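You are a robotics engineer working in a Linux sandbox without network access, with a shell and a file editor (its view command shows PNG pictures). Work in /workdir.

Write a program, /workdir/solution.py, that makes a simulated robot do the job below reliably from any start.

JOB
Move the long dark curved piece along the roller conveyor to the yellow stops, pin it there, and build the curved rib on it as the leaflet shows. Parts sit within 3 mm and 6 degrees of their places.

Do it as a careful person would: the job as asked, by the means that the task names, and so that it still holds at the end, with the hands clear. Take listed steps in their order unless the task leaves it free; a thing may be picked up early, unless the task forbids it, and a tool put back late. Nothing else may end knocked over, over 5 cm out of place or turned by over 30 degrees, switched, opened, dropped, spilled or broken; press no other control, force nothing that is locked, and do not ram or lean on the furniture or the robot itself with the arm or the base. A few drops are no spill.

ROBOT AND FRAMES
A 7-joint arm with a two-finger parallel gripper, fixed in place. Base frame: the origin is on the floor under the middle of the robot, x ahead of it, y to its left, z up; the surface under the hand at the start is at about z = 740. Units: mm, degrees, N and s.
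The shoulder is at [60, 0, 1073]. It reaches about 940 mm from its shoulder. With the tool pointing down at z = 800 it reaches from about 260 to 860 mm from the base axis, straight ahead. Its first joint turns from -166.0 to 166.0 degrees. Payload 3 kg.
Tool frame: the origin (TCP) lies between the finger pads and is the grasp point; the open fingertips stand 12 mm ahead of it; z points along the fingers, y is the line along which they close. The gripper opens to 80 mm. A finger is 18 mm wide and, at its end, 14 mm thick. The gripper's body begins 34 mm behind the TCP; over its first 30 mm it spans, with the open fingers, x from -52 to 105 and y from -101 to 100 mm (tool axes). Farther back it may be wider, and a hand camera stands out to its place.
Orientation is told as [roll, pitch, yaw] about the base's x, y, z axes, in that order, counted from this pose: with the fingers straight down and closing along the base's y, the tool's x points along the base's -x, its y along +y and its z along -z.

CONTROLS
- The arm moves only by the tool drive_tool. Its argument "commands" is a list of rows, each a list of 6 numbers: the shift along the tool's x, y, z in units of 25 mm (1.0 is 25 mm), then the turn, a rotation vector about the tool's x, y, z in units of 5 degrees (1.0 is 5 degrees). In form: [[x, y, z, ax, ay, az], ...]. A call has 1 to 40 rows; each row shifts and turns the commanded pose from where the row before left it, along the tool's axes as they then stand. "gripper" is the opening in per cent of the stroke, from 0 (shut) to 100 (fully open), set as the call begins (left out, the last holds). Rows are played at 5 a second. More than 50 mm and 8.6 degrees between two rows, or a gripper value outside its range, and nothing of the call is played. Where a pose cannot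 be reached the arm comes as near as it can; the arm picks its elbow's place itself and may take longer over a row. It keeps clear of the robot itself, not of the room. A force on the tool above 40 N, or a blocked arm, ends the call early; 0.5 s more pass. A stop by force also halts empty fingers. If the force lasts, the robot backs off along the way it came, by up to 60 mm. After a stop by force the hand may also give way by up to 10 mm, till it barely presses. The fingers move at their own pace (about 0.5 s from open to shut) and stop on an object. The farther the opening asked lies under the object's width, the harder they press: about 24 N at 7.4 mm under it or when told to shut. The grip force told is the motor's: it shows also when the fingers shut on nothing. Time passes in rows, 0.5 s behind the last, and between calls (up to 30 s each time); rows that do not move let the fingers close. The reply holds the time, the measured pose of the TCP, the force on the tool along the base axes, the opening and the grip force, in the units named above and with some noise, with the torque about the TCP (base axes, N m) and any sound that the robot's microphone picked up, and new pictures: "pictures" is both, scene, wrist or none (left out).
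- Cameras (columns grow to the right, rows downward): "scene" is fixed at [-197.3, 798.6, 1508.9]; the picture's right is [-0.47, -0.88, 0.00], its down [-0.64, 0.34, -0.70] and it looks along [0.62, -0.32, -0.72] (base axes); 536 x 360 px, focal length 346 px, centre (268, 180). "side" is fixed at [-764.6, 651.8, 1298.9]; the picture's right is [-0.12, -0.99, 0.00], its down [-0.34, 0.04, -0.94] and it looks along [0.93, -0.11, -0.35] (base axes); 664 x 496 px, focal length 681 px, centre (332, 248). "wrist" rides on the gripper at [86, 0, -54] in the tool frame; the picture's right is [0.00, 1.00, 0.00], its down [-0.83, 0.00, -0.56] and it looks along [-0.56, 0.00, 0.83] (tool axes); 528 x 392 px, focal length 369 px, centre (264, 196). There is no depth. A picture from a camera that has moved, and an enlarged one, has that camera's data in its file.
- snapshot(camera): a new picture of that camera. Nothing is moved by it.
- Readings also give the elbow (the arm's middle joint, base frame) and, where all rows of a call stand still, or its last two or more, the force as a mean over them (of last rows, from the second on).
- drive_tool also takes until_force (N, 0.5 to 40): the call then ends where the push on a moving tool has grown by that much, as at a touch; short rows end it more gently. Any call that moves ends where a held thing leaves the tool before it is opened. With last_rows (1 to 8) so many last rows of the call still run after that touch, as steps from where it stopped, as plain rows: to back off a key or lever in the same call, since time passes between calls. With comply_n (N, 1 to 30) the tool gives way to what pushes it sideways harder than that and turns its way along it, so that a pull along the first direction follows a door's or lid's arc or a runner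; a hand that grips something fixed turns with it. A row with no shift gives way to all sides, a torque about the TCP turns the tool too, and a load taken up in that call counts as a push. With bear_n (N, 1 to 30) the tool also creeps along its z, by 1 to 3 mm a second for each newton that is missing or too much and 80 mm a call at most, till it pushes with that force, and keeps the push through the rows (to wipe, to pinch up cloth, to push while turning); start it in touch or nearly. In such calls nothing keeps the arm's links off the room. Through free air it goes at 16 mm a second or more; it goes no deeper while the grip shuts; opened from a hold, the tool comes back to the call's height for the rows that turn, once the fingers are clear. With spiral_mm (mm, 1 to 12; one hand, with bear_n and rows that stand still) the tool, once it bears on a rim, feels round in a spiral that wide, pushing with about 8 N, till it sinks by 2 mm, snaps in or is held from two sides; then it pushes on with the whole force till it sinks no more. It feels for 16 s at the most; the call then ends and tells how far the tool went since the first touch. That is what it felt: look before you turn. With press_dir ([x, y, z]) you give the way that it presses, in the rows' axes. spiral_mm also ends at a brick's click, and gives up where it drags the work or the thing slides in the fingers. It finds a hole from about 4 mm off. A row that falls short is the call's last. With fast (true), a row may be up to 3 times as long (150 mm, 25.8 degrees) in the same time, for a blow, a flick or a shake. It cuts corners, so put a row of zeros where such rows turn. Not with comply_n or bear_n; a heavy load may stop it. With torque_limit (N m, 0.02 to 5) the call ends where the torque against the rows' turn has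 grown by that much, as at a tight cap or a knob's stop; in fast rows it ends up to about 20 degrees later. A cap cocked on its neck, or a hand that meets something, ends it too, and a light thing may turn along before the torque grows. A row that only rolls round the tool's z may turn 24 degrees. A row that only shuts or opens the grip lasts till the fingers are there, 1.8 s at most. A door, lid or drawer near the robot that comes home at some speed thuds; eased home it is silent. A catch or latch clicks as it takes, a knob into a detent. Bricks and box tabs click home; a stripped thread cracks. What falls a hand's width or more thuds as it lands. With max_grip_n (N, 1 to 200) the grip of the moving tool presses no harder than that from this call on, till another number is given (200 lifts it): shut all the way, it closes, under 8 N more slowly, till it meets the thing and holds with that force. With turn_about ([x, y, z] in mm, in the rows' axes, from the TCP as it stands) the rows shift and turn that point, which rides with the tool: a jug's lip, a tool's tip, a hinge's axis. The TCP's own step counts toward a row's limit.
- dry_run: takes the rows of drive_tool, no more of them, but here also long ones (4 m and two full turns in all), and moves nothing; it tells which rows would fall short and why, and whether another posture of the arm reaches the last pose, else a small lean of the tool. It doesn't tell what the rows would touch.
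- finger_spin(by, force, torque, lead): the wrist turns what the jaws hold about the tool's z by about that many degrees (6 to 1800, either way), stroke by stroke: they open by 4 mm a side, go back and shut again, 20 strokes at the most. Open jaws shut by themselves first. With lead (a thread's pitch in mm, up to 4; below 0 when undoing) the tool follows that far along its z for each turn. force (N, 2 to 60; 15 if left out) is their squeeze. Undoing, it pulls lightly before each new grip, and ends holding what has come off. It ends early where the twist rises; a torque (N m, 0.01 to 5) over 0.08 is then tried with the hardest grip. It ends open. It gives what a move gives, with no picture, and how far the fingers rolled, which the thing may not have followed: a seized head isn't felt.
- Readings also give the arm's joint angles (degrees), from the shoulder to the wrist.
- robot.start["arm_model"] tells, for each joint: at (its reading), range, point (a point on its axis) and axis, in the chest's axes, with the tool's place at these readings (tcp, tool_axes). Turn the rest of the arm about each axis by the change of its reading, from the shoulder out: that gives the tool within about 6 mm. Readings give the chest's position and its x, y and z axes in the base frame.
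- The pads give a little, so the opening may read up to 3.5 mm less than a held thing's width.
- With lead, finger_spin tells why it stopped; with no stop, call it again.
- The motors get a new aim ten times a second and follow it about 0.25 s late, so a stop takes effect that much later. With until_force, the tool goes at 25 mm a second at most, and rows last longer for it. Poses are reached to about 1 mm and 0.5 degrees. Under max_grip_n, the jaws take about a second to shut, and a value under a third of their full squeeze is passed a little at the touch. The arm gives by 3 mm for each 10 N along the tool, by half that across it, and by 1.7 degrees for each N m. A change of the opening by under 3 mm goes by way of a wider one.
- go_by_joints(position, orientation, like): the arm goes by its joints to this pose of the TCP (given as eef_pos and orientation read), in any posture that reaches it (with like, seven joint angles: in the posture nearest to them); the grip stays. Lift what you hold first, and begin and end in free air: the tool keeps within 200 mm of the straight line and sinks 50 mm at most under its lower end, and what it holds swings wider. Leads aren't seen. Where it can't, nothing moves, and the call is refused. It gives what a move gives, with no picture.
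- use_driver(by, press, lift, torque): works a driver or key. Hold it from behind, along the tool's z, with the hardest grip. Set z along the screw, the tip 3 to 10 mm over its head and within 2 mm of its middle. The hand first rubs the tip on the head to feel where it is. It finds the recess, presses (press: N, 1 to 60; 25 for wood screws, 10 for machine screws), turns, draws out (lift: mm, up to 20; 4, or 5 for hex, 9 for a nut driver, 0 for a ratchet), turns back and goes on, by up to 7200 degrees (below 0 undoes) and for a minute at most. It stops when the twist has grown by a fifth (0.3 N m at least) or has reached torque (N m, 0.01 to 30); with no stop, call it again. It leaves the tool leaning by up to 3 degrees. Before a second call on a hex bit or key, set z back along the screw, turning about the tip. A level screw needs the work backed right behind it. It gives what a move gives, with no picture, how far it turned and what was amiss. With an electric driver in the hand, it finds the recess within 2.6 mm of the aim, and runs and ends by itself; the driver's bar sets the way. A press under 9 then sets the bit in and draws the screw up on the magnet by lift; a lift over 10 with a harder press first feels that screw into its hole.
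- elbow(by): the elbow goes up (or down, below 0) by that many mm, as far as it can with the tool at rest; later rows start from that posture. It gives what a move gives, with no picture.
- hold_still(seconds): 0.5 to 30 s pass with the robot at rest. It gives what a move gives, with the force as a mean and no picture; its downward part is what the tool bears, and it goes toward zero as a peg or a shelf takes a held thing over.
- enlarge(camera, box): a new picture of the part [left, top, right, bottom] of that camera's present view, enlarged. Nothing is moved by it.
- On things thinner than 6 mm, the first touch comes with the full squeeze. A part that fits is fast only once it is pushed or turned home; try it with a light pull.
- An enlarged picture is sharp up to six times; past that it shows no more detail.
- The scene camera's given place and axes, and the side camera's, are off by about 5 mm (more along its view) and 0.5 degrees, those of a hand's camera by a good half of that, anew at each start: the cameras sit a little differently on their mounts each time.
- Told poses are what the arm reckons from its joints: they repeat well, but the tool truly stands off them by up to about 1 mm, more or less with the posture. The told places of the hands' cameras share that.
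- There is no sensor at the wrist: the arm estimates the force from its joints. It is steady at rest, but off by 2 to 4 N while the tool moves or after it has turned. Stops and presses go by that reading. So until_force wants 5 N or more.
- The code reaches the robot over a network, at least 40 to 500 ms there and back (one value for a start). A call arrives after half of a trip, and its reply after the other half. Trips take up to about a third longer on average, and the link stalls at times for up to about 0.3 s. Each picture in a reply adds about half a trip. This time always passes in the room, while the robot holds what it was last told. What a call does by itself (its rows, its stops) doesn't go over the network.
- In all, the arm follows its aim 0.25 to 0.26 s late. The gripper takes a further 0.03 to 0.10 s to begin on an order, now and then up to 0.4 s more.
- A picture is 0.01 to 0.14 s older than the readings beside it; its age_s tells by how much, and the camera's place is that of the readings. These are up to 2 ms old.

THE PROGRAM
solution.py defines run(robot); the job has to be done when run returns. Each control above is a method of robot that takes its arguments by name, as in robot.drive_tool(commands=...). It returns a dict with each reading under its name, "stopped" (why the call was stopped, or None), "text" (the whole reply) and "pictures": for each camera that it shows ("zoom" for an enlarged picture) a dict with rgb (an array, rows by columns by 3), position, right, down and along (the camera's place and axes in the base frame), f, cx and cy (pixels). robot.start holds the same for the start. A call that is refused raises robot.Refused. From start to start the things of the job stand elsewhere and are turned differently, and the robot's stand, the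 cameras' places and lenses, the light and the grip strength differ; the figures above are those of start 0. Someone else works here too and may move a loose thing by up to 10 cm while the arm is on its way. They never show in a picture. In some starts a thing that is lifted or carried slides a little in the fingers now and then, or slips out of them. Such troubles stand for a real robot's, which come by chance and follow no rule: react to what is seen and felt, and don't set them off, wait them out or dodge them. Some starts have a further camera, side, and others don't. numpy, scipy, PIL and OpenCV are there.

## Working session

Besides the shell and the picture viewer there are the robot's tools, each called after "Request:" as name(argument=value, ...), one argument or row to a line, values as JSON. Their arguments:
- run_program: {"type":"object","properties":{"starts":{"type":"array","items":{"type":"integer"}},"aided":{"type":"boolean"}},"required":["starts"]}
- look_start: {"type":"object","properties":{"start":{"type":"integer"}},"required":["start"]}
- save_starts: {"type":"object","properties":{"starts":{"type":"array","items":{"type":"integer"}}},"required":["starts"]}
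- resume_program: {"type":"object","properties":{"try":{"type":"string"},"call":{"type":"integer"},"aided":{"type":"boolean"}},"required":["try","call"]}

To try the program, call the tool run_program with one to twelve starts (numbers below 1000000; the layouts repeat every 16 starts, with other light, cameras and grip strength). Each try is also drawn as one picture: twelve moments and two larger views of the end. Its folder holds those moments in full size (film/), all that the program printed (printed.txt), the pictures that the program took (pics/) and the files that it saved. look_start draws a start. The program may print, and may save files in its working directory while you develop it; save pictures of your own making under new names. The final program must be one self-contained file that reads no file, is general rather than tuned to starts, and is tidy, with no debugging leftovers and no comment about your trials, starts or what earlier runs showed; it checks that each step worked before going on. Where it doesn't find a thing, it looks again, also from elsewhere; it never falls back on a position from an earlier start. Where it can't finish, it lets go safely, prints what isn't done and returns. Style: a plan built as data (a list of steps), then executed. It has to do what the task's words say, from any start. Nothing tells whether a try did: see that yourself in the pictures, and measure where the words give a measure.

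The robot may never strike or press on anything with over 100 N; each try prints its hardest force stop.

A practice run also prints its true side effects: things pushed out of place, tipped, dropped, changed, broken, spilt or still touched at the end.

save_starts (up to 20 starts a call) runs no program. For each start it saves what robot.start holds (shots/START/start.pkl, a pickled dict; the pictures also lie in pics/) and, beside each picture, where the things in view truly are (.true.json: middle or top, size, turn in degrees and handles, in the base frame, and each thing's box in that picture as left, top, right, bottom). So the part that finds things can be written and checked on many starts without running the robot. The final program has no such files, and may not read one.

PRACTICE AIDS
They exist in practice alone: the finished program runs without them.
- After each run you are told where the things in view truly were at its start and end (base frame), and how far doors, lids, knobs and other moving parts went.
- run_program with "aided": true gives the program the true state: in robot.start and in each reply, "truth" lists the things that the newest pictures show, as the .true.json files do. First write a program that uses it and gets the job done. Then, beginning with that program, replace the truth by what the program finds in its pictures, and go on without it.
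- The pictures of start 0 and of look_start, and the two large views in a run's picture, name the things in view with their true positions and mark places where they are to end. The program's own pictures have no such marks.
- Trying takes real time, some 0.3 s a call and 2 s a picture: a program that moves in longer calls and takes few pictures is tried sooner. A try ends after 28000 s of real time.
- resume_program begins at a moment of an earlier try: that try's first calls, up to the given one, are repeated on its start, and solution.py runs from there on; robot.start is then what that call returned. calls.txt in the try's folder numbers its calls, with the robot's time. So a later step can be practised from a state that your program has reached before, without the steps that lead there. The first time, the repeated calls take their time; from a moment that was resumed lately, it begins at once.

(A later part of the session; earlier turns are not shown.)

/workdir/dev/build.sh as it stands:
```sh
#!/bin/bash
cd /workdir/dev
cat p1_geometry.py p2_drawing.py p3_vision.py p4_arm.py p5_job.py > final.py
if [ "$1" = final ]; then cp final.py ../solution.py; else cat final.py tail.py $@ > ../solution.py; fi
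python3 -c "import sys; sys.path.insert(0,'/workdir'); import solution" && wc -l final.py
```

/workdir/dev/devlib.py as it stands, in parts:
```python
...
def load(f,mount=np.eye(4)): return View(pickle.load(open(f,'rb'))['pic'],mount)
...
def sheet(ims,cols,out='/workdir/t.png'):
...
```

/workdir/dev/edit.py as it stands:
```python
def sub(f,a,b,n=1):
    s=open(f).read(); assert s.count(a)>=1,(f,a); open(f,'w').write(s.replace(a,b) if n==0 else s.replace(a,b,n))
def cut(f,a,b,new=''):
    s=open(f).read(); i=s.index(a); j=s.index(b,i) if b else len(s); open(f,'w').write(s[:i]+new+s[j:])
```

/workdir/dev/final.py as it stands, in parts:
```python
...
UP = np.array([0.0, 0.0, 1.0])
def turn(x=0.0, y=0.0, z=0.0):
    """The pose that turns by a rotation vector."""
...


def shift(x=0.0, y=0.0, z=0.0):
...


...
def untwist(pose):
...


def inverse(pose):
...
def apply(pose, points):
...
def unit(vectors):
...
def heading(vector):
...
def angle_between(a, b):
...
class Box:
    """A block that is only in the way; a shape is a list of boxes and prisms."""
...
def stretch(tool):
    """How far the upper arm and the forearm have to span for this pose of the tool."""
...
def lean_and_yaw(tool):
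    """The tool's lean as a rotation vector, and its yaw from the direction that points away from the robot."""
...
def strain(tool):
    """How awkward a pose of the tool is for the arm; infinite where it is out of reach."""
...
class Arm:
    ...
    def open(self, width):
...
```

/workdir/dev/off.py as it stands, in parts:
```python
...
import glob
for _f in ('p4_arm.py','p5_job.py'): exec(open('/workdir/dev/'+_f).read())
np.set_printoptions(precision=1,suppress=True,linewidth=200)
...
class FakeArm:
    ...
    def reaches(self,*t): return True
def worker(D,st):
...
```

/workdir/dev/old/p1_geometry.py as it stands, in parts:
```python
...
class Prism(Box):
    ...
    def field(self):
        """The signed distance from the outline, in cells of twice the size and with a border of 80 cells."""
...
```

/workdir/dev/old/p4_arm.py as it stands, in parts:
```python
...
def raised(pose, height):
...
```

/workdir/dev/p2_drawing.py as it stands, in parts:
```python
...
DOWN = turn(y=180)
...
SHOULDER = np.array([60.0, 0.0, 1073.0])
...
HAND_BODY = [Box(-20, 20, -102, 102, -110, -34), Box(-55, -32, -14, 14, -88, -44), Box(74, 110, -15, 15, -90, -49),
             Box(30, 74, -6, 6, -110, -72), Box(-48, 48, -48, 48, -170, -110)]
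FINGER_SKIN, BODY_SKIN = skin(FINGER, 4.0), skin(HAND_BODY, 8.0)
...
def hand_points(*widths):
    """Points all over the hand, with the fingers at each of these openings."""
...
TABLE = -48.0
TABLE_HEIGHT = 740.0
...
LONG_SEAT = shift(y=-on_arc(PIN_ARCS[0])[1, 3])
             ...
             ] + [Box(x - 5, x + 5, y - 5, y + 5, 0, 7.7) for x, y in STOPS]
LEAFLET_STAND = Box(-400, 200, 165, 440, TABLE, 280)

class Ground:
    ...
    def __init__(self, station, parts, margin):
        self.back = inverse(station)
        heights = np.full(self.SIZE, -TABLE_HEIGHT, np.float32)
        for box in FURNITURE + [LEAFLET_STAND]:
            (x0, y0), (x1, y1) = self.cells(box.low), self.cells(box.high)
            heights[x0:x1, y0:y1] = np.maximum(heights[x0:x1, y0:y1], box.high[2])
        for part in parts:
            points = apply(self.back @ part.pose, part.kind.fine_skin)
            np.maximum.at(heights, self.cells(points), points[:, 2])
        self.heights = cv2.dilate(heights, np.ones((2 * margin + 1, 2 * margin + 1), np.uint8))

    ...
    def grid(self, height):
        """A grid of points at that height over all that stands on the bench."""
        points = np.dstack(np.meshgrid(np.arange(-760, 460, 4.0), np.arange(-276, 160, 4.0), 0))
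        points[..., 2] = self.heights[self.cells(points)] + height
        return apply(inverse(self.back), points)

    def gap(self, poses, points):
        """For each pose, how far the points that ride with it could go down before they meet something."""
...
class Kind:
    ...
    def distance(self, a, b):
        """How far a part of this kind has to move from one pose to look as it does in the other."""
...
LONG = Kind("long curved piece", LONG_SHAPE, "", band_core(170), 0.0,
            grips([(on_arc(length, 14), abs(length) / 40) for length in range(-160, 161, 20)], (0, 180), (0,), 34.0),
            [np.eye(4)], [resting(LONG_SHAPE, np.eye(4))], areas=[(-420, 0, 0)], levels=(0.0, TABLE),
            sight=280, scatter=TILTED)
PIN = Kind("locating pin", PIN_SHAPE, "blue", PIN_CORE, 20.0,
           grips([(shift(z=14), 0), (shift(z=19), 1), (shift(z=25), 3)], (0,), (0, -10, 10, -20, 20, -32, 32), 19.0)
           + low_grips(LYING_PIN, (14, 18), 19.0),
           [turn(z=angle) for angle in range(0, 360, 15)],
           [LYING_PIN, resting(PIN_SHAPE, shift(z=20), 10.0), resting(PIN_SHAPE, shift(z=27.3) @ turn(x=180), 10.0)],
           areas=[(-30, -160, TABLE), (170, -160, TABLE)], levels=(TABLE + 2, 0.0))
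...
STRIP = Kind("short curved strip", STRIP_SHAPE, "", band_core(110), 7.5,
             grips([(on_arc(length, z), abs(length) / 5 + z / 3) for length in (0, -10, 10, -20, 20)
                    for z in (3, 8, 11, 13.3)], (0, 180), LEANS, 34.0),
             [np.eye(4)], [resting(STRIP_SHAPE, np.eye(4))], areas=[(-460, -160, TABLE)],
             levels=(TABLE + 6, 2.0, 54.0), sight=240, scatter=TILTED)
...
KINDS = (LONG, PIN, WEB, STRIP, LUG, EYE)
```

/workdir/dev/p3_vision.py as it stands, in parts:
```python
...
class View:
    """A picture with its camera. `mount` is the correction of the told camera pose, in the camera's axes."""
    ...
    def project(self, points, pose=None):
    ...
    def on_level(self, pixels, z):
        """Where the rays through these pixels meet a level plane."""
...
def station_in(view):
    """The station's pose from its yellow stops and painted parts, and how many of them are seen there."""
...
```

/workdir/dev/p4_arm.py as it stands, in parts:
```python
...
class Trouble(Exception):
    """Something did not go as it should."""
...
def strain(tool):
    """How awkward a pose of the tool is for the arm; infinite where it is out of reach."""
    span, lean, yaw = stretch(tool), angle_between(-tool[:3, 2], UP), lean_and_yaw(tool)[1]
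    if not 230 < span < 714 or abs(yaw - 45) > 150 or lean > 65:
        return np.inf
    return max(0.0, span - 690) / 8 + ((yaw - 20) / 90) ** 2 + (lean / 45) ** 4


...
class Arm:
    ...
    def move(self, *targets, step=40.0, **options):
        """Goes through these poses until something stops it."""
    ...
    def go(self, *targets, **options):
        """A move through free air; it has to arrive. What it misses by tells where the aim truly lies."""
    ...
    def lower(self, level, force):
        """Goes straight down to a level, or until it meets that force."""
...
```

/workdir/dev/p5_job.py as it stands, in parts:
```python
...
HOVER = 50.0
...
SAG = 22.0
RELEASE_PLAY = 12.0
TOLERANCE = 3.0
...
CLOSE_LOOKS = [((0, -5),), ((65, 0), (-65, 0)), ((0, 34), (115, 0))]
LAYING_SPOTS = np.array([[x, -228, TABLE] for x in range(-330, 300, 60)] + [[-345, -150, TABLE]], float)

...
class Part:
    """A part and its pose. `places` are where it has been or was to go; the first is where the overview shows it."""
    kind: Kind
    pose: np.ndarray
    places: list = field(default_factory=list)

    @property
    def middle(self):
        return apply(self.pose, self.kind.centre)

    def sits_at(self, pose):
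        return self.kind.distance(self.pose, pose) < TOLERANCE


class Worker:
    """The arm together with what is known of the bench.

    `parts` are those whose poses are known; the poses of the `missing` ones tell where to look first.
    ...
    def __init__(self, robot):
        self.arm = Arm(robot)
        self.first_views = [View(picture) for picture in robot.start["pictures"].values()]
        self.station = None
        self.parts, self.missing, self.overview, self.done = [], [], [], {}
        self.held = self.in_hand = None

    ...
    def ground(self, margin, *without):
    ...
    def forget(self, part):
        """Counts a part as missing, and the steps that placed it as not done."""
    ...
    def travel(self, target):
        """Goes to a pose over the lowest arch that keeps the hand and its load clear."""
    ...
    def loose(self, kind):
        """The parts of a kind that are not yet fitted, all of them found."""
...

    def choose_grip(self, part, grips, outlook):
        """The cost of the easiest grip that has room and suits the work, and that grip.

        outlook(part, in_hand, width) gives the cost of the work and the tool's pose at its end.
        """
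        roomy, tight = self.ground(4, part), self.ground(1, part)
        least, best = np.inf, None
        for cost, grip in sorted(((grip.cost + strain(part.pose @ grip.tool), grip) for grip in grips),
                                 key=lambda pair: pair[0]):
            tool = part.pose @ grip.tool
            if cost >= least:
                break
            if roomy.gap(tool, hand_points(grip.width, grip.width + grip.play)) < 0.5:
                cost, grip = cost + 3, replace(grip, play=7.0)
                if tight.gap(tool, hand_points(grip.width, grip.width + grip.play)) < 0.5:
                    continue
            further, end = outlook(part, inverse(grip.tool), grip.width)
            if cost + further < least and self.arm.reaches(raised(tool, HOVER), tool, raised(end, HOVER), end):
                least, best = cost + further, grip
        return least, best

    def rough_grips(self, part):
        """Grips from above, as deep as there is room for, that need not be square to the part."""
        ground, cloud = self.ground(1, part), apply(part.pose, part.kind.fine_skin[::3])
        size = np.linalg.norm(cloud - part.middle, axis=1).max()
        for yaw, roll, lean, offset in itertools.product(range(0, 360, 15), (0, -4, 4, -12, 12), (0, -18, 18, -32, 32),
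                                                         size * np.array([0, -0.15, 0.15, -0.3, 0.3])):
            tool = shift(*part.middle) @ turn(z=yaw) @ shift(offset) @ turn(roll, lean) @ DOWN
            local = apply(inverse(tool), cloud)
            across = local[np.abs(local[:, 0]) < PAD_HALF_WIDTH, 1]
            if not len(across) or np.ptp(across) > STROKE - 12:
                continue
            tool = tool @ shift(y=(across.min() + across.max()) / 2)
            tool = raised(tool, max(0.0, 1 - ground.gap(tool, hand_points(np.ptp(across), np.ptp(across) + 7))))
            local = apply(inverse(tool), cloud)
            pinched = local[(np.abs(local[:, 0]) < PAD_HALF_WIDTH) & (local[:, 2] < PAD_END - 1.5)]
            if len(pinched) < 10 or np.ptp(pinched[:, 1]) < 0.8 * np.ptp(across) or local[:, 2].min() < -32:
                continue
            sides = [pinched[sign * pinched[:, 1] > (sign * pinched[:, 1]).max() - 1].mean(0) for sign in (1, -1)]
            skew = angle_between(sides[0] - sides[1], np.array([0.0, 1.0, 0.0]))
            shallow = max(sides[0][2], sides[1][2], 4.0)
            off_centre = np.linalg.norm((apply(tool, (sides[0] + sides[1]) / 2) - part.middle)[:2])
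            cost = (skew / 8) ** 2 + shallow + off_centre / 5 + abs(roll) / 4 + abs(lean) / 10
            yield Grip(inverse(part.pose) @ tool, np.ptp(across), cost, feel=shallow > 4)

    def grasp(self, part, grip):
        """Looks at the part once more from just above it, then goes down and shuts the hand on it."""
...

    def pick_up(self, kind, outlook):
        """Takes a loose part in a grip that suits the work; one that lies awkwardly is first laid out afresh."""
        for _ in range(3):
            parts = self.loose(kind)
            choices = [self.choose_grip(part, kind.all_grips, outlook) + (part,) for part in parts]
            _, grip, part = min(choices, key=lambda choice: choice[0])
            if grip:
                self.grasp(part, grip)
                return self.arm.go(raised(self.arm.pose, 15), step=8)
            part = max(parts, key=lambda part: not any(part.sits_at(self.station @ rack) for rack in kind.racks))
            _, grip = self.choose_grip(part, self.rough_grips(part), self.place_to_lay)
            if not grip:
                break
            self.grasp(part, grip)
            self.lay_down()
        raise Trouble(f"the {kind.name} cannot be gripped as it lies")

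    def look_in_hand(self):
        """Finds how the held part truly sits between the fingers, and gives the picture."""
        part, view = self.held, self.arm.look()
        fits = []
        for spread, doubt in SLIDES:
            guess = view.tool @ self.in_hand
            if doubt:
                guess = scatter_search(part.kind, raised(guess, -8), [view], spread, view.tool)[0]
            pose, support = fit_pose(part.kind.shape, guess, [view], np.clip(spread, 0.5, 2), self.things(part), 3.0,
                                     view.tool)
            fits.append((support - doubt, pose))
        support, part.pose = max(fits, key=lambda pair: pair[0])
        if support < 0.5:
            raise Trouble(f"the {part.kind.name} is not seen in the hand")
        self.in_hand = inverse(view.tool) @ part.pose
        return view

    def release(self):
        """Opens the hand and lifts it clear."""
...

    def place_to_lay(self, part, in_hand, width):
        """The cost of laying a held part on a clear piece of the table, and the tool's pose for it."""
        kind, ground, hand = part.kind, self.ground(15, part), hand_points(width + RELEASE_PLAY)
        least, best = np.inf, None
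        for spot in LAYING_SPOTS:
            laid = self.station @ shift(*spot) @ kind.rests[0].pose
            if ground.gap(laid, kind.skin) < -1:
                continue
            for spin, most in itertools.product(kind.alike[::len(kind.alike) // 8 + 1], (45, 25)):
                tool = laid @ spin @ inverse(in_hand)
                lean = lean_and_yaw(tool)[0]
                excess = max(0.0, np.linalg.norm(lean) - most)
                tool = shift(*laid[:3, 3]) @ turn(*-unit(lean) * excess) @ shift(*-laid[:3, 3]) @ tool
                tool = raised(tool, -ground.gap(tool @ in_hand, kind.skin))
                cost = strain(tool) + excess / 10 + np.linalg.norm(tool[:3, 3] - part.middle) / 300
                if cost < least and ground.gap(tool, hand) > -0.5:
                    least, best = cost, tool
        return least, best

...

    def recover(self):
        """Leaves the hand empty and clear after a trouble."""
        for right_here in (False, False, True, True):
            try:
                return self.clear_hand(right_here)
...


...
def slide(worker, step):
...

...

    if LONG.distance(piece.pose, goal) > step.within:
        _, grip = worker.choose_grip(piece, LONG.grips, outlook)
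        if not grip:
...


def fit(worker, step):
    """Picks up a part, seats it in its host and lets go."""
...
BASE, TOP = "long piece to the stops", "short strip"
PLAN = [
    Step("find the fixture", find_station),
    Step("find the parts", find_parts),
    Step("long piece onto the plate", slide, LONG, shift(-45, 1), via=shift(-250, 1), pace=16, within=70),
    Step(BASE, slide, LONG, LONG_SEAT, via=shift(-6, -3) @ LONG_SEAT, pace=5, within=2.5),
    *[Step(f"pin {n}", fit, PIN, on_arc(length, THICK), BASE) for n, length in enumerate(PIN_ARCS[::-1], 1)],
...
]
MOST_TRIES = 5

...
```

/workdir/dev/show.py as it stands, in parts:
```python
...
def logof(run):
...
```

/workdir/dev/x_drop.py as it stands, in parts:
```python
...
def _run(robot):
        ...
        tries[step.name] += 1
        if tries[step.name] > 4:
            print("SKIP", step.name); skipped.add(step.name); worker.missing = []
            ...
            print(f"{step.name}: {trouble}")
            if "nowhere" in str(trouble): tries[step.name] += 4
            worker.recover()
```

```bash
cd /workdir/dev; cat > a9.py <<'E'
from off import *
def posture(tool):
    along = tool[:3, 2]
    flange = tool[:3, 3] - 207 * along - SHOULDER
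    forearm = flange
    for _ in range(4):
        offset = unit(forearm - (forearm @ along) * along)
        wrist = flange - 88 * offset
        span = np.linalg.norm(wrist)
        side = unit(np.cross(UP, wrist))
        dip = np.degrees(np.arccos(min(1.0, (span ** 2 + 392.8 ** 2 - 326.6 ** 2) / (2 * 392.8 * span)))) + 12.1
        forearm = apply(turn(*side * dip), wrist)
    yaw = lean_and_yaw(tool)[1]
    roll = heading(offset @ tool[:3, :3] * [-1, -1, 0])
    return span, angle_between(np.cross(along, forearm), -side), angle_between(forearm, along), yaw + (roll - yaw + 180) % 360 - 180
def toolof(c):
    p=shift(*c['eef_pos']); p[:3,:3]=Rotation.from_euler('xyz',c['orientation'],degrees=True).as_matrix()@DOWN[:3,:3]; return p
if __name__=='__main__':
    R=[]
    for run in sorted(glob.glob('/workdir/runs/0[12]*/log.pkl')):
        D=pickle.load(open(run,'rb'))
        for i,c in enumerate(D['calls']):
            t=toolof(c); j=c['joint angles']
            R.append(np.r_[posture(t),stretch(t),lean_and_yaw(t)[1],angle_between(-t[:3,2],UP),j[2],j[4],j[5],-j[6],int(run[14:17]),i])
    R=np.array(R); print(len(R))
    ok=abs(R[:,7])<8
    print('err small swing',ok.sum(),np.percentile(abs(R[ok,1]-abs(R[ok,8])),[50,99,100]),np.percentile(abs(R[ok,2]-R[ok,9]),[50,99,100]),np.percentile(abs(R[ok,3]-R[ok,10]),[50,99,100]))
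    print('span-stretch',np.percentile(R[:,0]-R[:,4],[0,1,50,99,100]))
    print('j5',np.percentile(R[:,1],[50,90,99,100]),'j6',np.percentile(R[:,2],[0,.1,1,10,50,100]),'j7',np.percentile(R[:,3],[0,1,50,99,100]))
    bad=R[(R[:,1]>70)|(R[:,2]<22)]; _,u=np.unique((bad[:,:4]/8).round(),axis=0,return_index=True); print(bad[u].round().astype(int))
E
python3 a9.py
```

```text
13032
err small swing 3917 [ 2.5  9.6 93.4] [ 0.1  1.1 31.5] [  1.5  10.7 204.2]
span-stretch [ -0.    0.    0.   48.5 139.7]
j5 [  0.2  17.9  94.4 174.9] j6 [  3.5   5.5  12.1  24.1  50.  103.6] j7 [-176.1  -83.2   11.9  130.3  359.1]
[[275   0  19 ...   3  15  47]
 [286   1  19 ...   1  16  67]
 [296   0  20 ...  -1  16  48]
 ...
 [654  20  12 ... 161  19 198]
 [661  26  15 ... 156  26 660]
 [672  16  15 ... 160  19 199]]
```

```bash
cd /workdir/dev; cat >> a9.py <<'E'
    np.set_printoptions(threshold=100000)
    bad=R[(R[:,1]>60)|(R[:,2]<16)]; _,u=np.unique((bad[:,:4]/[40,25,8,25]).round(),axis=0,return_index=True); print('span j5 j6 j7 | stretch yaw lean | j3 j5 j6 -j7 run call'); print(bad[u].round().astype(int))
E
python3 a9.py | tail -n +12
```

```text
span j5 j6 j7 | stretch yaw lean | j3 j5 j6 -j7 run call
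[[ 293    0   15    0  293    0    5   86  -83   60  -53   19  110]
 [ 318    0   16    0  318    0    5   23   -5   16   -4   22  240]
 [ 334    1   15   14  334   13    0    9   -7   15    9   15   66]
 [ 340  156   30  -80  273   76   45   51 -151   38  -60   19  283]
 [ 337  158   37    6  288  165   50   13 -157   38   11   19  292]
 [ 341    2   11   15  341   14    0    6  -10   11    7   15   67]
 [ 375    0   14   19  375   19    0    6  -10   14   12   16   55]
 [ 357  159   28 -172  287  -13   44   68 -149   50 -119   26  191]
 [ 367  152   27 -153  294   -1   45   71 -148   61  -93   19  103]
 [ 360  159   29 -172  294  -13   44   66 -151   52 -118   26  193]
 [ 370  153   29 -154  302   -1   45   68 -150   61  -94   19  100]
 [ 350  158   35  -84  297   76   45   46 -154   45  -58   19  284]
 [ 358  145   41 -170  307  -23   53   67 -155   73 -118   19  134]
 [ 341  159   39    6  295  165   50   13 -158   40   10   19  294]
 [ 376  147   46 -174  336  -23   53   59 -164   77 -118   19  137]
 [ 413    3   10  -78  413  -81    4   28  -52   18 -118   19  120]
 [ 380    0   11  -12  380  -13    0   -1    2   12  -11   26  172]
 [ 388   10   11   22  387   13   10   -6   18   12   28   19   54]
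 [ 401    2   15  -80  401  -82    4   45  -52   26 -119   19  117]
 [ 405    1   14  -37  405  -38    0   11  -20   15  -53   19  189]
 [ 404   15    5   36  398   13   10   -1   21    5   31   19   57]
 [ 408   16    6   41  397   13   10    0   22    5   32   19   58]
 [ 397  146   33   11  337  158   45   -9 -148   31    6   19  273]
 [ 384  143   29   15  314  157   45  -13 -145   26   10   19  264]
 [ 418  168   29  174  360    7   50  -60  156   43  122   26  133]
 [ 457    3    6    9  457    3   18    5  -10    6   -4   22  110]
 [ 434   12   10   24  432   13   10   -6   24   11   32   19   96]
 [ 425    9   14   21  424   13   10  -10   22   15   30   19   91]
 [ 421    0   15   59  421   60    0   20  -34   19   35   15  141]
 [ 437   14    9   27  435   13   10   -5   25   10   34   19   94]
 [ 438   39   12    5  408   58   16   10  -56   14   10   19  170]
 [ 458  162   26    9  395  170   50   45 -153   36   43   19  102]
 [ 459  163   27    8  399  171   50   44 -155   36   42   19  104]
 [ 421  168   30  175  366    7   50  -59  158   44  122   26  135]
 [ 485    4   10    7  485    3   12    4   -8   10   -3   19  111]
 [ 472   12    6   32  465    7   18    7   -4    5    6   19   96]
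 [ 496    2    7   52  472    7   18    6   -4    3    6   19   99]
 [ 490   12    9   89  446   27   18   13   -9    3   23   26  409]
 [ 475    3   15    5  475    3   12    6   -7   15   -2   19  108]
 [ 474   36   12  -20  414   58   16    6  -63   11    3   19  176]
 [ 467   13    7   27  462    7   18    7   -4    6    6   19   94]
 [ 490   13    9   89  446   27   18   13   -9    3   23   26  408]
 [ 468   34    5  181  328    8   25   -1  -15  -21   -3   19  180]
 [ 495   34   13  -32  420   58   16    4  -66   10    0   19  173]
 [ 490   28   15   32  483   58   14   23  -54   23   16   16  214]
 [ 470   44    5  180  333    7   25   -1  -15  -22   -3   19  177]
 [ 476  107    4  184  350    8   25   -2  -13  -28   -2   19  178]
 [ 474  107   31  149  418   41   45  -66  128   73  124   26  444]
 [ 464  115   35  153  410   38   50   23  114   26  157   26  434]
 [ 482  115   36  153  431   38   53   29  113   24  159   19   82]
 [ 491  175   17  -15  410  159   48   55 -150   30   45   19   92]
 [ 475  173   23    3  410  177   50   50 -157   32   52   19   85]
 [ 483  174   29    2  436  176   50   47 -162   37   52   19   88]
 [ 503    1    8   62  469    7   18  -57   92   39   65   26  154]
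 [ 524    1    9   74  475    7   18    6   -4    1    6   19   97]
 [ 507   10   11  101  449   27   18   12   -9    2   23   26  410]
 [ 528   33   12   60  513   22   20   11   10    8   35   19   70]
 [ 536   34   11   66  517   22   20   11   10    7   35   19   68]
 [ 500   31   13   27  490   58   14   20  -58   21   13   16  215]
 [ 515   30   14   52  506   22   20   11   11   11   35   19   65]
 [ 535   61   47   45  514  102   40    2  -62   47   46   19  189]
 [ 517   64   12  150  410   21   30   38   20  -13   51   26  490]
 [ 536   63   46   45  515  103   40    1  -64   46   45   19  191]
 [ 522  103   35  143  476   42   50   52  -24   -7   55   19  287]
 [ 525   95   39  142  485   49   50   61  -67   12   32   19  202]
 [ 504  129   32  158  452   30   50   60   18  -28   95   26  282]
 [ 569    9   16  142  461   27   18    9  -10   -2   23   26  411]
 [ 545   58   11  296  430  153   42  -88  135   77  208   26  443]
 [ 574   52   14  132  488   20   40   40  -67    0  -25   19  299]
 [ 543   76   10  296  435  153   42  -85  139   76  208   26  441]
 [ 546   66   44   41  524  104   40    0  -66   44   42   19  192]
 [ 541   99   39  146  502   49   50   57  -68    9   35   19  205]
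 [ 556  120   32   35  511  151   60  -57   13  -19  124   18  103]
 [ 598   48    8  355  484  188   46   -7  -40  -22  150   26  496]
 [ 613   49   14  130  533   20   40   70 -102   32  -28   19  109]
 [ 585   55   13  140  493   20   40   32  -71   -4  -30   19  301]
 [ 597   68    7  356  489  189   46   -9  -38  -25  152   26  498]
 [ 586   63   13  143  496   20   41   24  -73   -9  -35   19  302]
 [ 596  109    5   14  497  184   46  -31  -38  -33  135   16   86]
 [ 583   94   33  133  546   42   50   53   -9    0   67   26  650]
 [ 599  128    5    7  505  184   46  -26  -33  -33  141   16   88]
 [ 601  152    6  356  516  185   46  -16  -24  -33  154   16   89]
 [ 640   24   11  243  618  191   40   34  -50   12  162   19  196]
 [ 654   20   12  255  622  191   40   32  -52   10  161   19  198]
 [ 651   27   14  271  607  194   40   46  -69   15  157   26  659]
 [ 621   52   14  137  539   20   40   68 -104   30  -29   19  111]
 [ 628   59   14  143  545   20   40   65 -106   26  -31   19  112]
 [ 630   94   12  152  556   16   52   17  121    4  140   19  112]
 [ 633  103   12  153  563   16   52   14  125    6  142   19  114]
 [ 672   16   15  272  624  191   41   30  -52    8  160   19  199]]
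```

```bash
cd /workdir/dev; python3 - <<'E'
from off import *
import json
seen={}
for k in range(16):
    D=None
    for f in glob.glob(f'/workdir/shots/{k}/pics/*.true.json'):
        T=json.load(open(f)); T=T if isinstance(T,list) else T.get('things',T)
        for t in T: seen.setdefault(t['name'],(k,t))
for n,(k,t) in seen.items(): print(n,k,{a:b for a,b in t.items() if a not in('name','box')} if 'leaf' in n or 'stand' in n else '')
ims=[]
for k in (0,4,9,12):
    s=pickle.load(open(f'/workdir/shots/{k}/start.pkl','rb'))
    vs=[View(p) for n,p in s['pictures'].items() if n!='wrist']
    S,sc=max(map(station_in,vs),key=lambda p:p[1]); v=vs[-1]
    im=Image.fromarray(v.rgb.clip(0,255).astype(np.uint8)); dr=ImageDraw.Draw(im)
    b=LEAFLET_STAND; P=np.array(list(itertools.product(*zip(b.low,b.high))))
    for a,c in itertools.combinations(P,2):
        if (a!=c).sum()==1: dr.line(list(v.project(apply(S,[a,c])).ravel()),fill=(255,0,255))
    ims.append(im); print(k,sc,untwist(S))
sheet(ims,2)
E
```

```text
long dark curved piece 0 
short curved strip 0 
web plate 0 
fixing lug 0 
lifting eye 0 
locating pin 0 
conveyor roller 2 
0 5.864960725951583 [637.1 430.1 788.    0.    0.  -44.7]
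4 5.949321495530114 [602.4 393.4 788.    0.    0.  -44.9]
9 5.981585888601311 [730.8 386.8 788.    0.    0.  -44.7]
12 5.994425877661618 [676.2 394.3 788.    0.    0.  -44.6]
```

View /workdir/t.png

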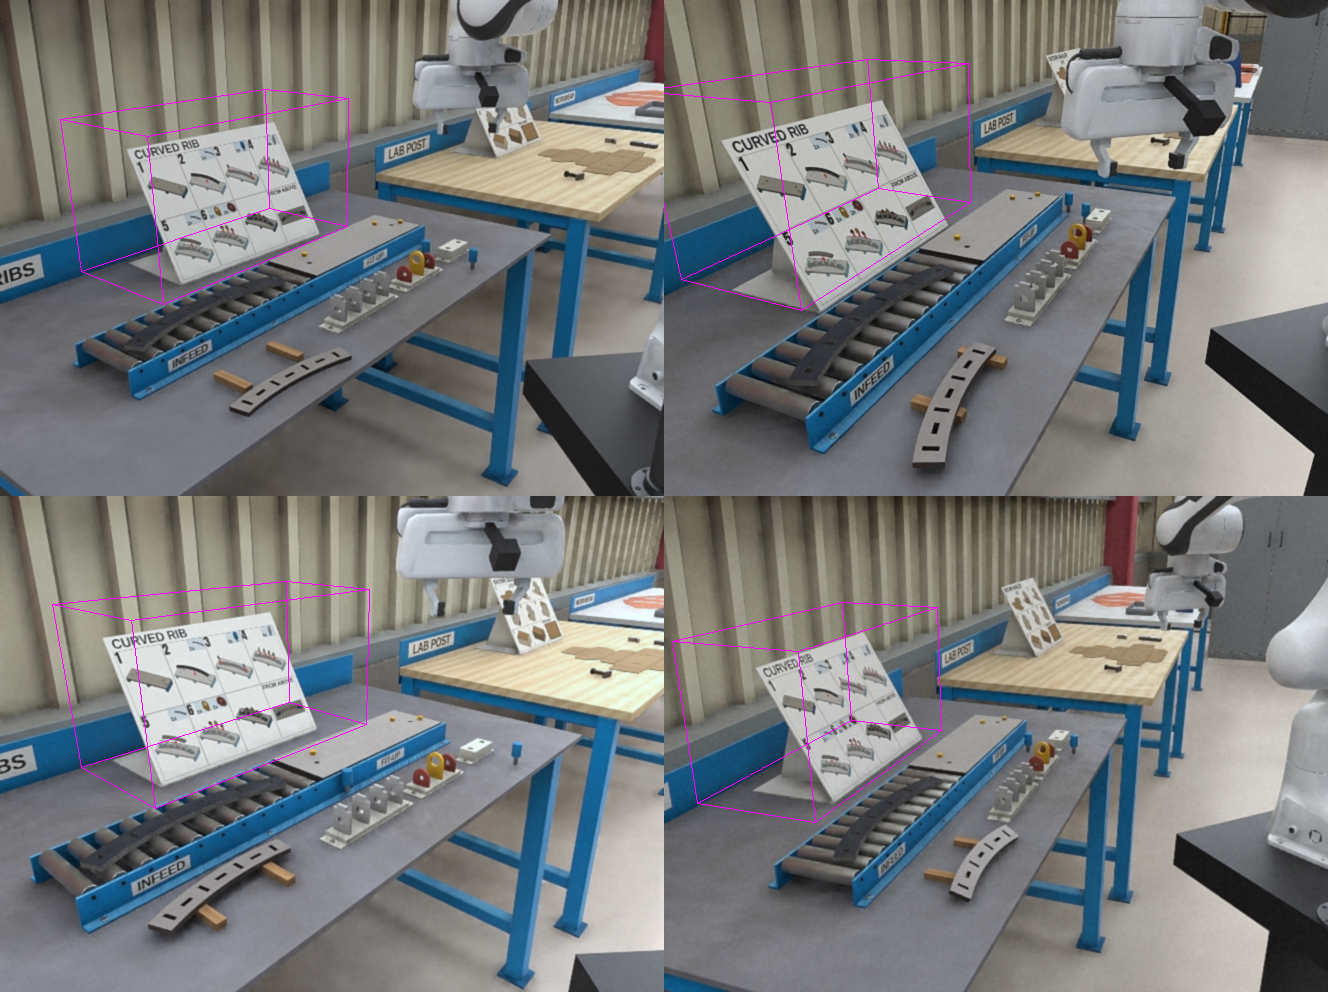

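```bash
cd /workdir/dev; python3 - <<'E'
from off import *
C={0:[(180,285),(319,236),(127,150),(273,122)],4:[(816-664,312),(947-664,222),(720-664,141),(876-664,103)],9:[(163,787-496),(316,731-496),(103,637-496),(272,612-496)],12:[(831-664,804-496),(921-664,741-496),(756-664,666-496),(862-664,631-496)]}
for k,c in C.items():
    s=pickle.load(open(f'/workdir/shots/{k}/start.pkl','rb'))
    vs=[View(p) for n,p in s['pictures'].items() if n!='wrist']
    S,sc=max(map(station_in,vs),key=lambda p:p[1]); v=vs[-1]; B=inverse(S)
    b=apply(B,v.on_level(c[:2],743)); eye=apply(B,v.pose[:3,3]); t=apply(B,v.on_level(c[2:],743))
    print(k,b,[eye+(q-eye)*(x-eye[0])/(q[0]-eye[0]) for q,x in zip(t,b[:,0])])
E
```

```text
0 [[-322.5  207.9  -45. ]
 [  91.9  173.6  -45. ]] [array([-322.5,  340. ,  219.1]), array([ 91.9, 316.8, 222.2])]
4 [[-398.   136.3  -45. ]
 [  47.9  147.6  -45. ]] [array([-398. ,  280.1,  215.4]), array([ 47.9, 315. , 205.6])]
9 [[-345.   226.3  -45. ]
 [  73.6  220.4  -45. ]] [array([-345. ,  376. ,  220.9]), array([ 73.6, 360.4, 223.6])]
12 [[-322.1  178.9  -45. ]
 [  95.2  175.2  -45. ]] [array([-322.1,  321.6,  226.4]), array([ 95.2, 325.7, 227.6])]
```

```bash
cd /workdir/dev; python3 - <<'E'
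from off import *
import time
D=logof('026_start9'); w=worker(D,D['surveys'][-4]['state'])
w.ground(2)
for m in (0,2,15):
    t=time.time(); [w.ground(m) for _ in range(10)]; print(m,(time.time()-t)/10)
g=w.ground(2); T=w.station@DOWN
t=time.time(); [strain(T) for _ in range(100)]; print('strain',(time.time()-t)/100)
t=time.time(); [g.gap(T,hand_points(34,48)) for _ in range(100)]; print('gap',(time.time()-t)/100,len(hand_points(34,48)))
print(np.__version__)
E
```

```text
0 0.00869424343109131
2 0.008998823165893555
15 0.010353374481201171
strain 6.0214996337890626e-05
gap 0.0001029348373413086 3276
2.3.5
```

```bash
cd /workdir/dev; python3 - <<'E'
from edit import *
f='p2_drawing.py'
sub(f,'LEAFLET_STAND = Box(-400, 200, 165, 440, TABLE, 280)','LEAFLET_STAND = [Box(-430, 140, y, 440, TABLE, TABLE + 1.8 * (y - 100)) for y in range(140, 280, 20)]')
sub(f,'FURNITURE + [LEAFLET_STAND]','FURNITURE + LEAFLET_STAND')
sub(f,'np.arange(-276, 160, 4.0)','np.arange(-276, 140, 4.0)')
sub(f,'Box(-48, 48, -48, 48, -170, -110)]','Box(-50, 50, -50, 50, -260, -110)]')
f='p4_arm.py'
sub(f,'return max(0.0, span - 690) / 8 + ((yaw - 20) / 90) ** 2 + (lean / 45) ** 4','return max(0.0, span - 690) / 8 + ((yaw - 20) / 90) ** 2 * (1 + (lean / 35) ** 2) + (lean / 45) ** 4')
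f='p5_job.py'
sub(f,'LAYING_SPOTS = np.array([[x, -228, TABLE] for x in range(-330, 300, 60)] + [[-345, -150, TABLE]], float)',
 'LAYING_SPOTS = [shift(x, y, TABLE) @ turn(z=yaw) for yaw in (0, 90, 180, 270)\n                for x, y in [(x, -226) for x in range(-330, 300, 75)] + [(-345, -150), (290, -130)]]')
cut(f,'    """A part and its pose. `places`','    @property','''    """A part and its pose.

    `places` are where it has been or was to go; the first is where the overview shows it.
    `tried` are the grips in which it has been picked up.
    """
    kind: Kind
    pose: np.ndarray
    places: list = field(default_factory=list)
    tried: list = field(default_factory=list)

''')
sub(f,'''        return self.kind.distance(self.pose, pose) < TOLERANCE
''','''        return self.kind.distance(self.pose, pose) < TOLERANCE

    def times_tried(self, grip):
        return sum(any(np.allclose((spin @ grip.tool)[:3, :3], earlier.tool[:3, :3], atol=0.25)
                       for spin in self.kind.alike) for earlier in self.tried)
''')
sub(f,'self.held = self.in_hand = None','self.held = self.in_hand = self.work = None')
cut(f,'    def choose_grip','    def rough_grips','''    def choose_grip(self, part, pose, grips, outlook):
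        """The cost of the easiest grip that has room and suits the work, and that grip, for a part at this pose.

        outlook(part, in_hand, width) gives the cost of the work and the tool's pose at its end.
        """
        roomy, tight = self.ground(4, part), self.ground(1, part)
        least, best = np.inf, None
        for cost, grip in sorted(((grip.cost + strain(pose @ grip.tool), grip) for grip in grips),
                                 key=lambda pair: pair[0]):
            tool = pose @ grip.tool
            if cost >= least:
                break
            if roomy.gap(tool, hand_points(grip.width, grip.width + grip.play)) < 0.5:
                cost, grip = cost + 3, replace(grip, play=7.0)
                if tight.gap(tool, hand_points(grip.width, grip.width + grip.play)) < 0.5:
                    continue
            further, end = outlook(part, inverse(grip.tool), grip.width)
            cost += further + 2 * part.times_tried(grip)
            if cost < least and self.arm.reaches(raised(tool, HOVER), tool, raised(end, HOVER), end):
                least, best = cost, grip
        return least, best

''')
cut(f,'    def pick_up','    def look_in_hand','''    def pick_up(self, kind, outlook):
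        """Takes a loose part in a grip that suits the work; one that lies awkwardly is first laid out afresh."""
        self.work = outlook
        for _ in range(3):
            parts = self.loose(kind)
            choices = [self.choose_grip(part, part.pose, kind.all_grips, outlook) + (part,) for part in parts]
            _, grip, part = min(choices, key=lambda choice: choice[0])
            if grip:
                self.grasp(part, grip)
                part.tried.append(grip)
                return self.arm.go(raised(self.arm.pose, 15), step=8)
            part = max(parts, key=lambda part: not any(part.sits_at(self.station @ rack) for rack in kind.racks))
            laying = self.laying_out(part)
            _, grip = self.choose_grip(part, part.pose, self.rough_grips(part), laying)
            if not grip:
                break
            part.tried.append(grip)
            self.grasp(part, grip)
            self.lay_down(laying)
        raise Trouble(f"the {kind.name} cannot be gripped as it lies")

''')
cut(f,'    def place_to_lay','    def recover','''    def laying_out(self, part):
        """The outlook for laying a part on a clear piece of the table, turned so that it can be gripped for its work."""
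        kind, ground = part.kind, self.ground(15, part)
        poses = [self.station @ spot @ kind.rests[0].pose for spot in LAYING_SPOTS]
        places = [(min(30.0, self.choose_grip(part, pose, kind.grips, self.work)[0])
                   + np.linalg.norm(pose[:3, 3] - part.middle) / 200, pose)
                  for pose in poses if ground.gap(pose, kind.skin) > -1]
        places = sorted(places, key=lambda pair: pair[0])[:12]

        def outlook(_, in_hand, width):
            least, best = np.inf, None
            for (cost, laid), spin, most in itertools.product(places, kind.alike[::len(kind.alike) // 8 + 1], (45, 25)):
                tool = laid @ spin @ inverse(in_hand)
                lean = lean_and_yaw(tool)[0]
                excess = max(0.0, np.linalg.norm(lean) - most)
                tool = shift(*laid[:3, 3]) @ turn(*-unit(lean) * excess) @ shift(*-laid[:3, 3]) @ tool
                tool = raised(tool, -ground.gap(tool @ in_hand, kind.skin))
                cost += strain(tool) + excess / 10 - places[0][0]
                if cost < least and ground.gap(tool, hand_points(width + RELEASE_PLAY)) > -0.5:
                    least, best = cost, tool
            return least, best

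        return outlook

    def lay_down(self, outlook):
        """Puts the held part where the outlook says, or for want of a place on what is under it."""
        part = self.held
        _, tool = outlook(part, self.in_hand, self.arm.width) if outlook else (None, None)
        if tool is not None:
            self.travel(raised(tool, SAG + 15))
        self.arm.lower(self.station[2, 3] + TABLE, 7.0)
        self.forget(part)
        self.release()

    def clear_hand(self, right_here):
        """Lifts the hand off the work and empties it; a part that it has lost counts as missing."""
        if self.held and not self.arm.loaded:
            self.forget(self.held)
            self.held = None
        if self.held and self.held.kind is LONG:
            self.release()
        if self.arm.pose[2, 3] < TABLE_HEIGHT + 150:
            self.arm.move(raised(self.arm.pose, 30), step=10)
        if self.held:
            self.lay_down(None if right_here else self.laying_out(self.held))

''')
sub(f,'worker.choose_grip(piece, LONG.grips, outlook)','worker.choose_grip(piece, piece.pose, LONG.grips, outlook)')
sub(f,'MOST_TRIES = 5','MOST_TRIES = 8')
E
cat > a10.py <<'E'
"""feasibility of lying parts for each seat and station"""
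from off import *
import time
ST={}
for k in range(16):
    s=pickle.load(open(f'/workdir/shots/{k}/start.pkl','rb'))
    ST[k]=max(map(station_in,[View(p) for n,p in s['pictures'].items() if n!='wrist']),key=lambda p:p[1])[0]
class Stop(Exception): pass
print({k:round(np.hypot(*S[:2,3])) for k,S in ST.items()})
for k in map(int,sys.argv[1:]):
    S=ST[k]; w=Worker.__new__(Worker); w.arm=FakeArm(); w.station=S; w.held=None; w.missing=[]; w.done={}
    L=Part(LONG,S@LONG_SEAT); w.parts=[L]+[Part(kd,S@r) for kd in KINDS for r in kd.racks]+[Part(PIN,S@shift(x,-155,-24)) for x in (155,195)]+[Part(STRIP,S@shift(-465,-150,-36))]
    w.done[BASE]=L
    for st in PLAN:
        if st.action is not fit: continue
        part=[p for p in w.parts if p.kind is st.kind and p not in w.done.values()][0]
        def pu(kind,outlook): w.work=outlook; raise Stop
        w.pick_up=pu
        try: fit(w,st)
        except Stop: pass
        kind=st.kind; g=w.ground(15,part); R=[]; t=time.time()
        for sp in LAYING_SPOTS:
            pose=S@sp@kind.rests[0].pose
            if g.gap(pose,kind.skin)>-1:
                c,gr=w.choose_grip(part,pose,kind.grips,w.work)
                if gr:
                    e=w.work(part,inverse(gr.tool),gr.width)[1]; tl=pose@gr.tool
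                    d=lambda T:'(lean %s yaw %.0f st %.0f)'%((-T[:2,2]@S[:2,:2]).round(1),lean_and_yaw(T)[1],stretch(T))
                    R.append((c,untwist(sp)[[0,1,5]].round(),d(tl),d(e)))
        R.sort(key=lambda r:r[0]); print(k,st.name,len(R),'%.0fs'%(time.time()-t),R and ('%.1f'%R[0][0],*map(str,R[0][1:])))
        part.pose=w.done[st.host].pose@st.seat; w.done[st.name]=part
E
python3 a10.py 9 4
```

```text
{0: 769, 1: 759, 2: 711, 3: 714, 4: 719, 5: 742, 6: 728, 7: 703, 8: 805, 9: 827, 10: 809, 11: 722, 12: 783, 13: 796, 14: 723, 15: 728}
9 pin 1 21 3s ('7.3', '[-330. -226.  -90.]', '(lean [-0.8  0. ] yaw 76 st 537)', '(lean [-0.1 -0.6] yaw 21 st 646)')
9 pin 2 22 2s ('7.3', '[-330. -226.  -90.]', '(lean [-0.8  0. ] yaw 76 st 537)', '(lean [ 0.2 -0.6] yaw 24 st 570)')
9 web 1 0 3s []
9 web 2 25 3s ('10.0', '[ -30. -226.    0.]', '(lean [ 0.  -0.8] yaw 19 st 403)', '(lean [-0.6  0. ] yaw 102 st 706)')
9 web 3 9 3s ('8.2', '[ -30. -226.    0.]', '(lean [ 0.  -0.8] yaw 19 st 403)', '(lean [-0.6 -0. ] yaw 106 st 681)')
9 web 4 21 3s ('8.4', '[ -30. -226.    0.]', '(lean [ 0.  -0.8] yaw 19 st 403)', '(lean [-0.6 -0.1] yaw 109 st 653)')
9 short strip 13 3s ('8.4', '[ 270. -226.   90.]', '(lean [-0.  -0.1] yaw 42 st 613)', '(lean [-0.1  0. ] yaw -75 st 707)')
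9 lug 1 30 4s ('6.6', '[-330. -226.  180.]', '(lean [0.  0.8] yaw -13 st 647)', '(lean [-0.1 -0.6] yaw 11 st 613)')
9 lug 2 25 4s ('6.6', '[-330. -226.  180.]', '(lean [0.  0.8] yaw -13 st 647)', '(lean [ 0.1 -0.6] yaw 19 st 584)')
9 lifting eye 29 3s ('6.6', '[-330. -226.  180.]', '(lean [0.  0.8] yaw -13 st 647)', '(lean [-0.  -0.6] yaw 15 st 599)')
4 pin 1 25 3s ('6.8', '[-330. -226.  -90.]', '(lean [-0.8  0. ] yaw 62 st 528)', '(lean [-0.1 -0.6] yaw 17 st 530)')
4 pin 2 26 3s ('6.3', '[ 270. -226.  180.]', '(lean [0.  0.8] yaw 41 st 655)', '(lean [ 0.2 -0.6] yaw 16 st 485)')
4 web 1 26 3s ('7.7', '[  45. -226.    0.]', '(lean [ 0.  -0.8] yaw 20 st 330)', '(lean [-0.6  0.1] yaw 93 st 629)')
4 web 2 26 3s ('7.8', '[  45. -226.    0.]', '(lean [ 0.  -0.8] yaw 20 st 330)', '(lean [-0.6  0. ] yaw 96 st 615)')
4 web 3 9 3s ('7.9', '[  45. -226.    0.]', '(lean [ 0.  -0.8] yaw 20 st 330)', '(lean [-0.6 -0. ] yaw 99 st 599)')
4 web 4 21 4s ('8.1', '[  45. -226.    0.]', '(lean [ 0.  -0.8] yaw 20 st 330)', '(lean [-0.6 -0.1] yaw 102 st 579)')
4 short strip 13 2s ('5.2', '[ 290. -130.  -90.]', '(lean [-0. -0.] yaw 37 st 586)', '(lean [ 0. -0.] yaw 99 st 609)')
4 lug 1 32 4s ('6.4', '[ 270. -226.  180.]', '(lean [0.  0.8] yaw 41 st 653)', '(lean [-0.1 -0.6] yaw 6 st 504)')
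4 lug 2 32 4s ('6.3', '[ 270. -226.  180.]', '(lean [0.  0.8] yaw 41 st 653)', '(lean [ 0.1 -0.6] yaw 12 st 486)')
4 lifting eye 37 3s ('6.3', '[ 270. -226.  180.]', '(lean [0.  0.8] yaw 41 st 653)', '(lean [-0.  -0.6] yaw 9 st 495)')
```

```bash
cd /workdir/dev; grep -n "def laying_out\|def times_tried\|MOST_TRIES =" p5_job.py; sed -i 's/tries\[step.name\] > 4/tries[step.name] > 5/; s/tries\[step.name\] += 4/tries[step.name] += 5/' x_drop.py; cat > a11.py <<'E'
from off import *
out=[]
for k in list(range(16))+list(range(900,920)):
    s=pickle.load(open(f'/workdir/shots/{k}/start.pkl','rb'))
    out.append((k,[round(station_in(View(p))[1],1) for n,p in s['pictures'].items() if n!='wrist']))
print(out)
E
python3 a11.py; ./build.sh x_drop.py
```

```text
38:    def times_tried(self, grip):
355:    def laying_out(self, part):
566:MOST_TRIES = 8
[(0, [np.float64(3.8), np.float64(5.9)]), (1, [np.float64(4.9), np.float64(5.8)]), (2, [np.float64(6.0), np.float64(5.8)]), (3, [np.float64(5.9), np.float64(5.9)]), (4, [np.float64(5.9), np.float64(5.6)]), (5, [np.float64(3.7), np.float64(5.9)]), (6, [np.float64(3.9), np.float64(6.0)]), (7, [np.float64(6.0), np.float64(5.8)]), (8, [np.float64(5.0), np.float64(5.7)]), (9, [np.float64(6.0), np.float64(5.7)]), (10, [np.float64(2.8), np.float64(5.9)]), (11, [np.float64(2.0), np.float64(5.9)]), (12, [np.float64(6.0), np.float64(5.5)]), (13, [np.float64(6.0), np.float64(5.9)]), (14, [np.float64(6.0), np.float64(5.9)]), (15, [np.float64(4.0), np.float64(4.5)]), (900, [np.float64(3.0), np.float64(5.4)]), (901, [np.float64(6.0), np.float64(5.8)]), (902, [np.float64(4.0), np.float64(5.9)]), (903, [np.float64(6.0), np.float64(5.9)]), (904, [np.float64(3.8), np.float64(5.8)]), (905, [np.float64(5.9), np.float64(5.9)]), (906, [np.float64(4.0),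 np.float64(5.8)]), (907, [np.float64(3.9), np.float64(5.8)]), (908, [np.float64(6.0), np.float64(6.0)]), (909, [np.float64(4.0), np.float64(5.9)]), (910, [np.float64(6.0), np.float64(5.7)]), (911, [np.float64(3.8), np.float64(5.9)]), (912, [np.float64(4.0), np.float64(5.9)]), (913, [np.float64(3.7), np.float64(5.7)]), (914, [np.float64(3.0), np.float64(5.9)]), (915, [np.float64(6.0), np.float64(5.9)]), (916, [np.float64(6.0), np.float64(5.3)]), (917, [np.float64(4.9), np.float64(6.0)]), (918, [np.float64(4.0), np.float64(5.5)]), (919, [np.float64(6.0), np.float64(5.9)])]
1536 final.py
```

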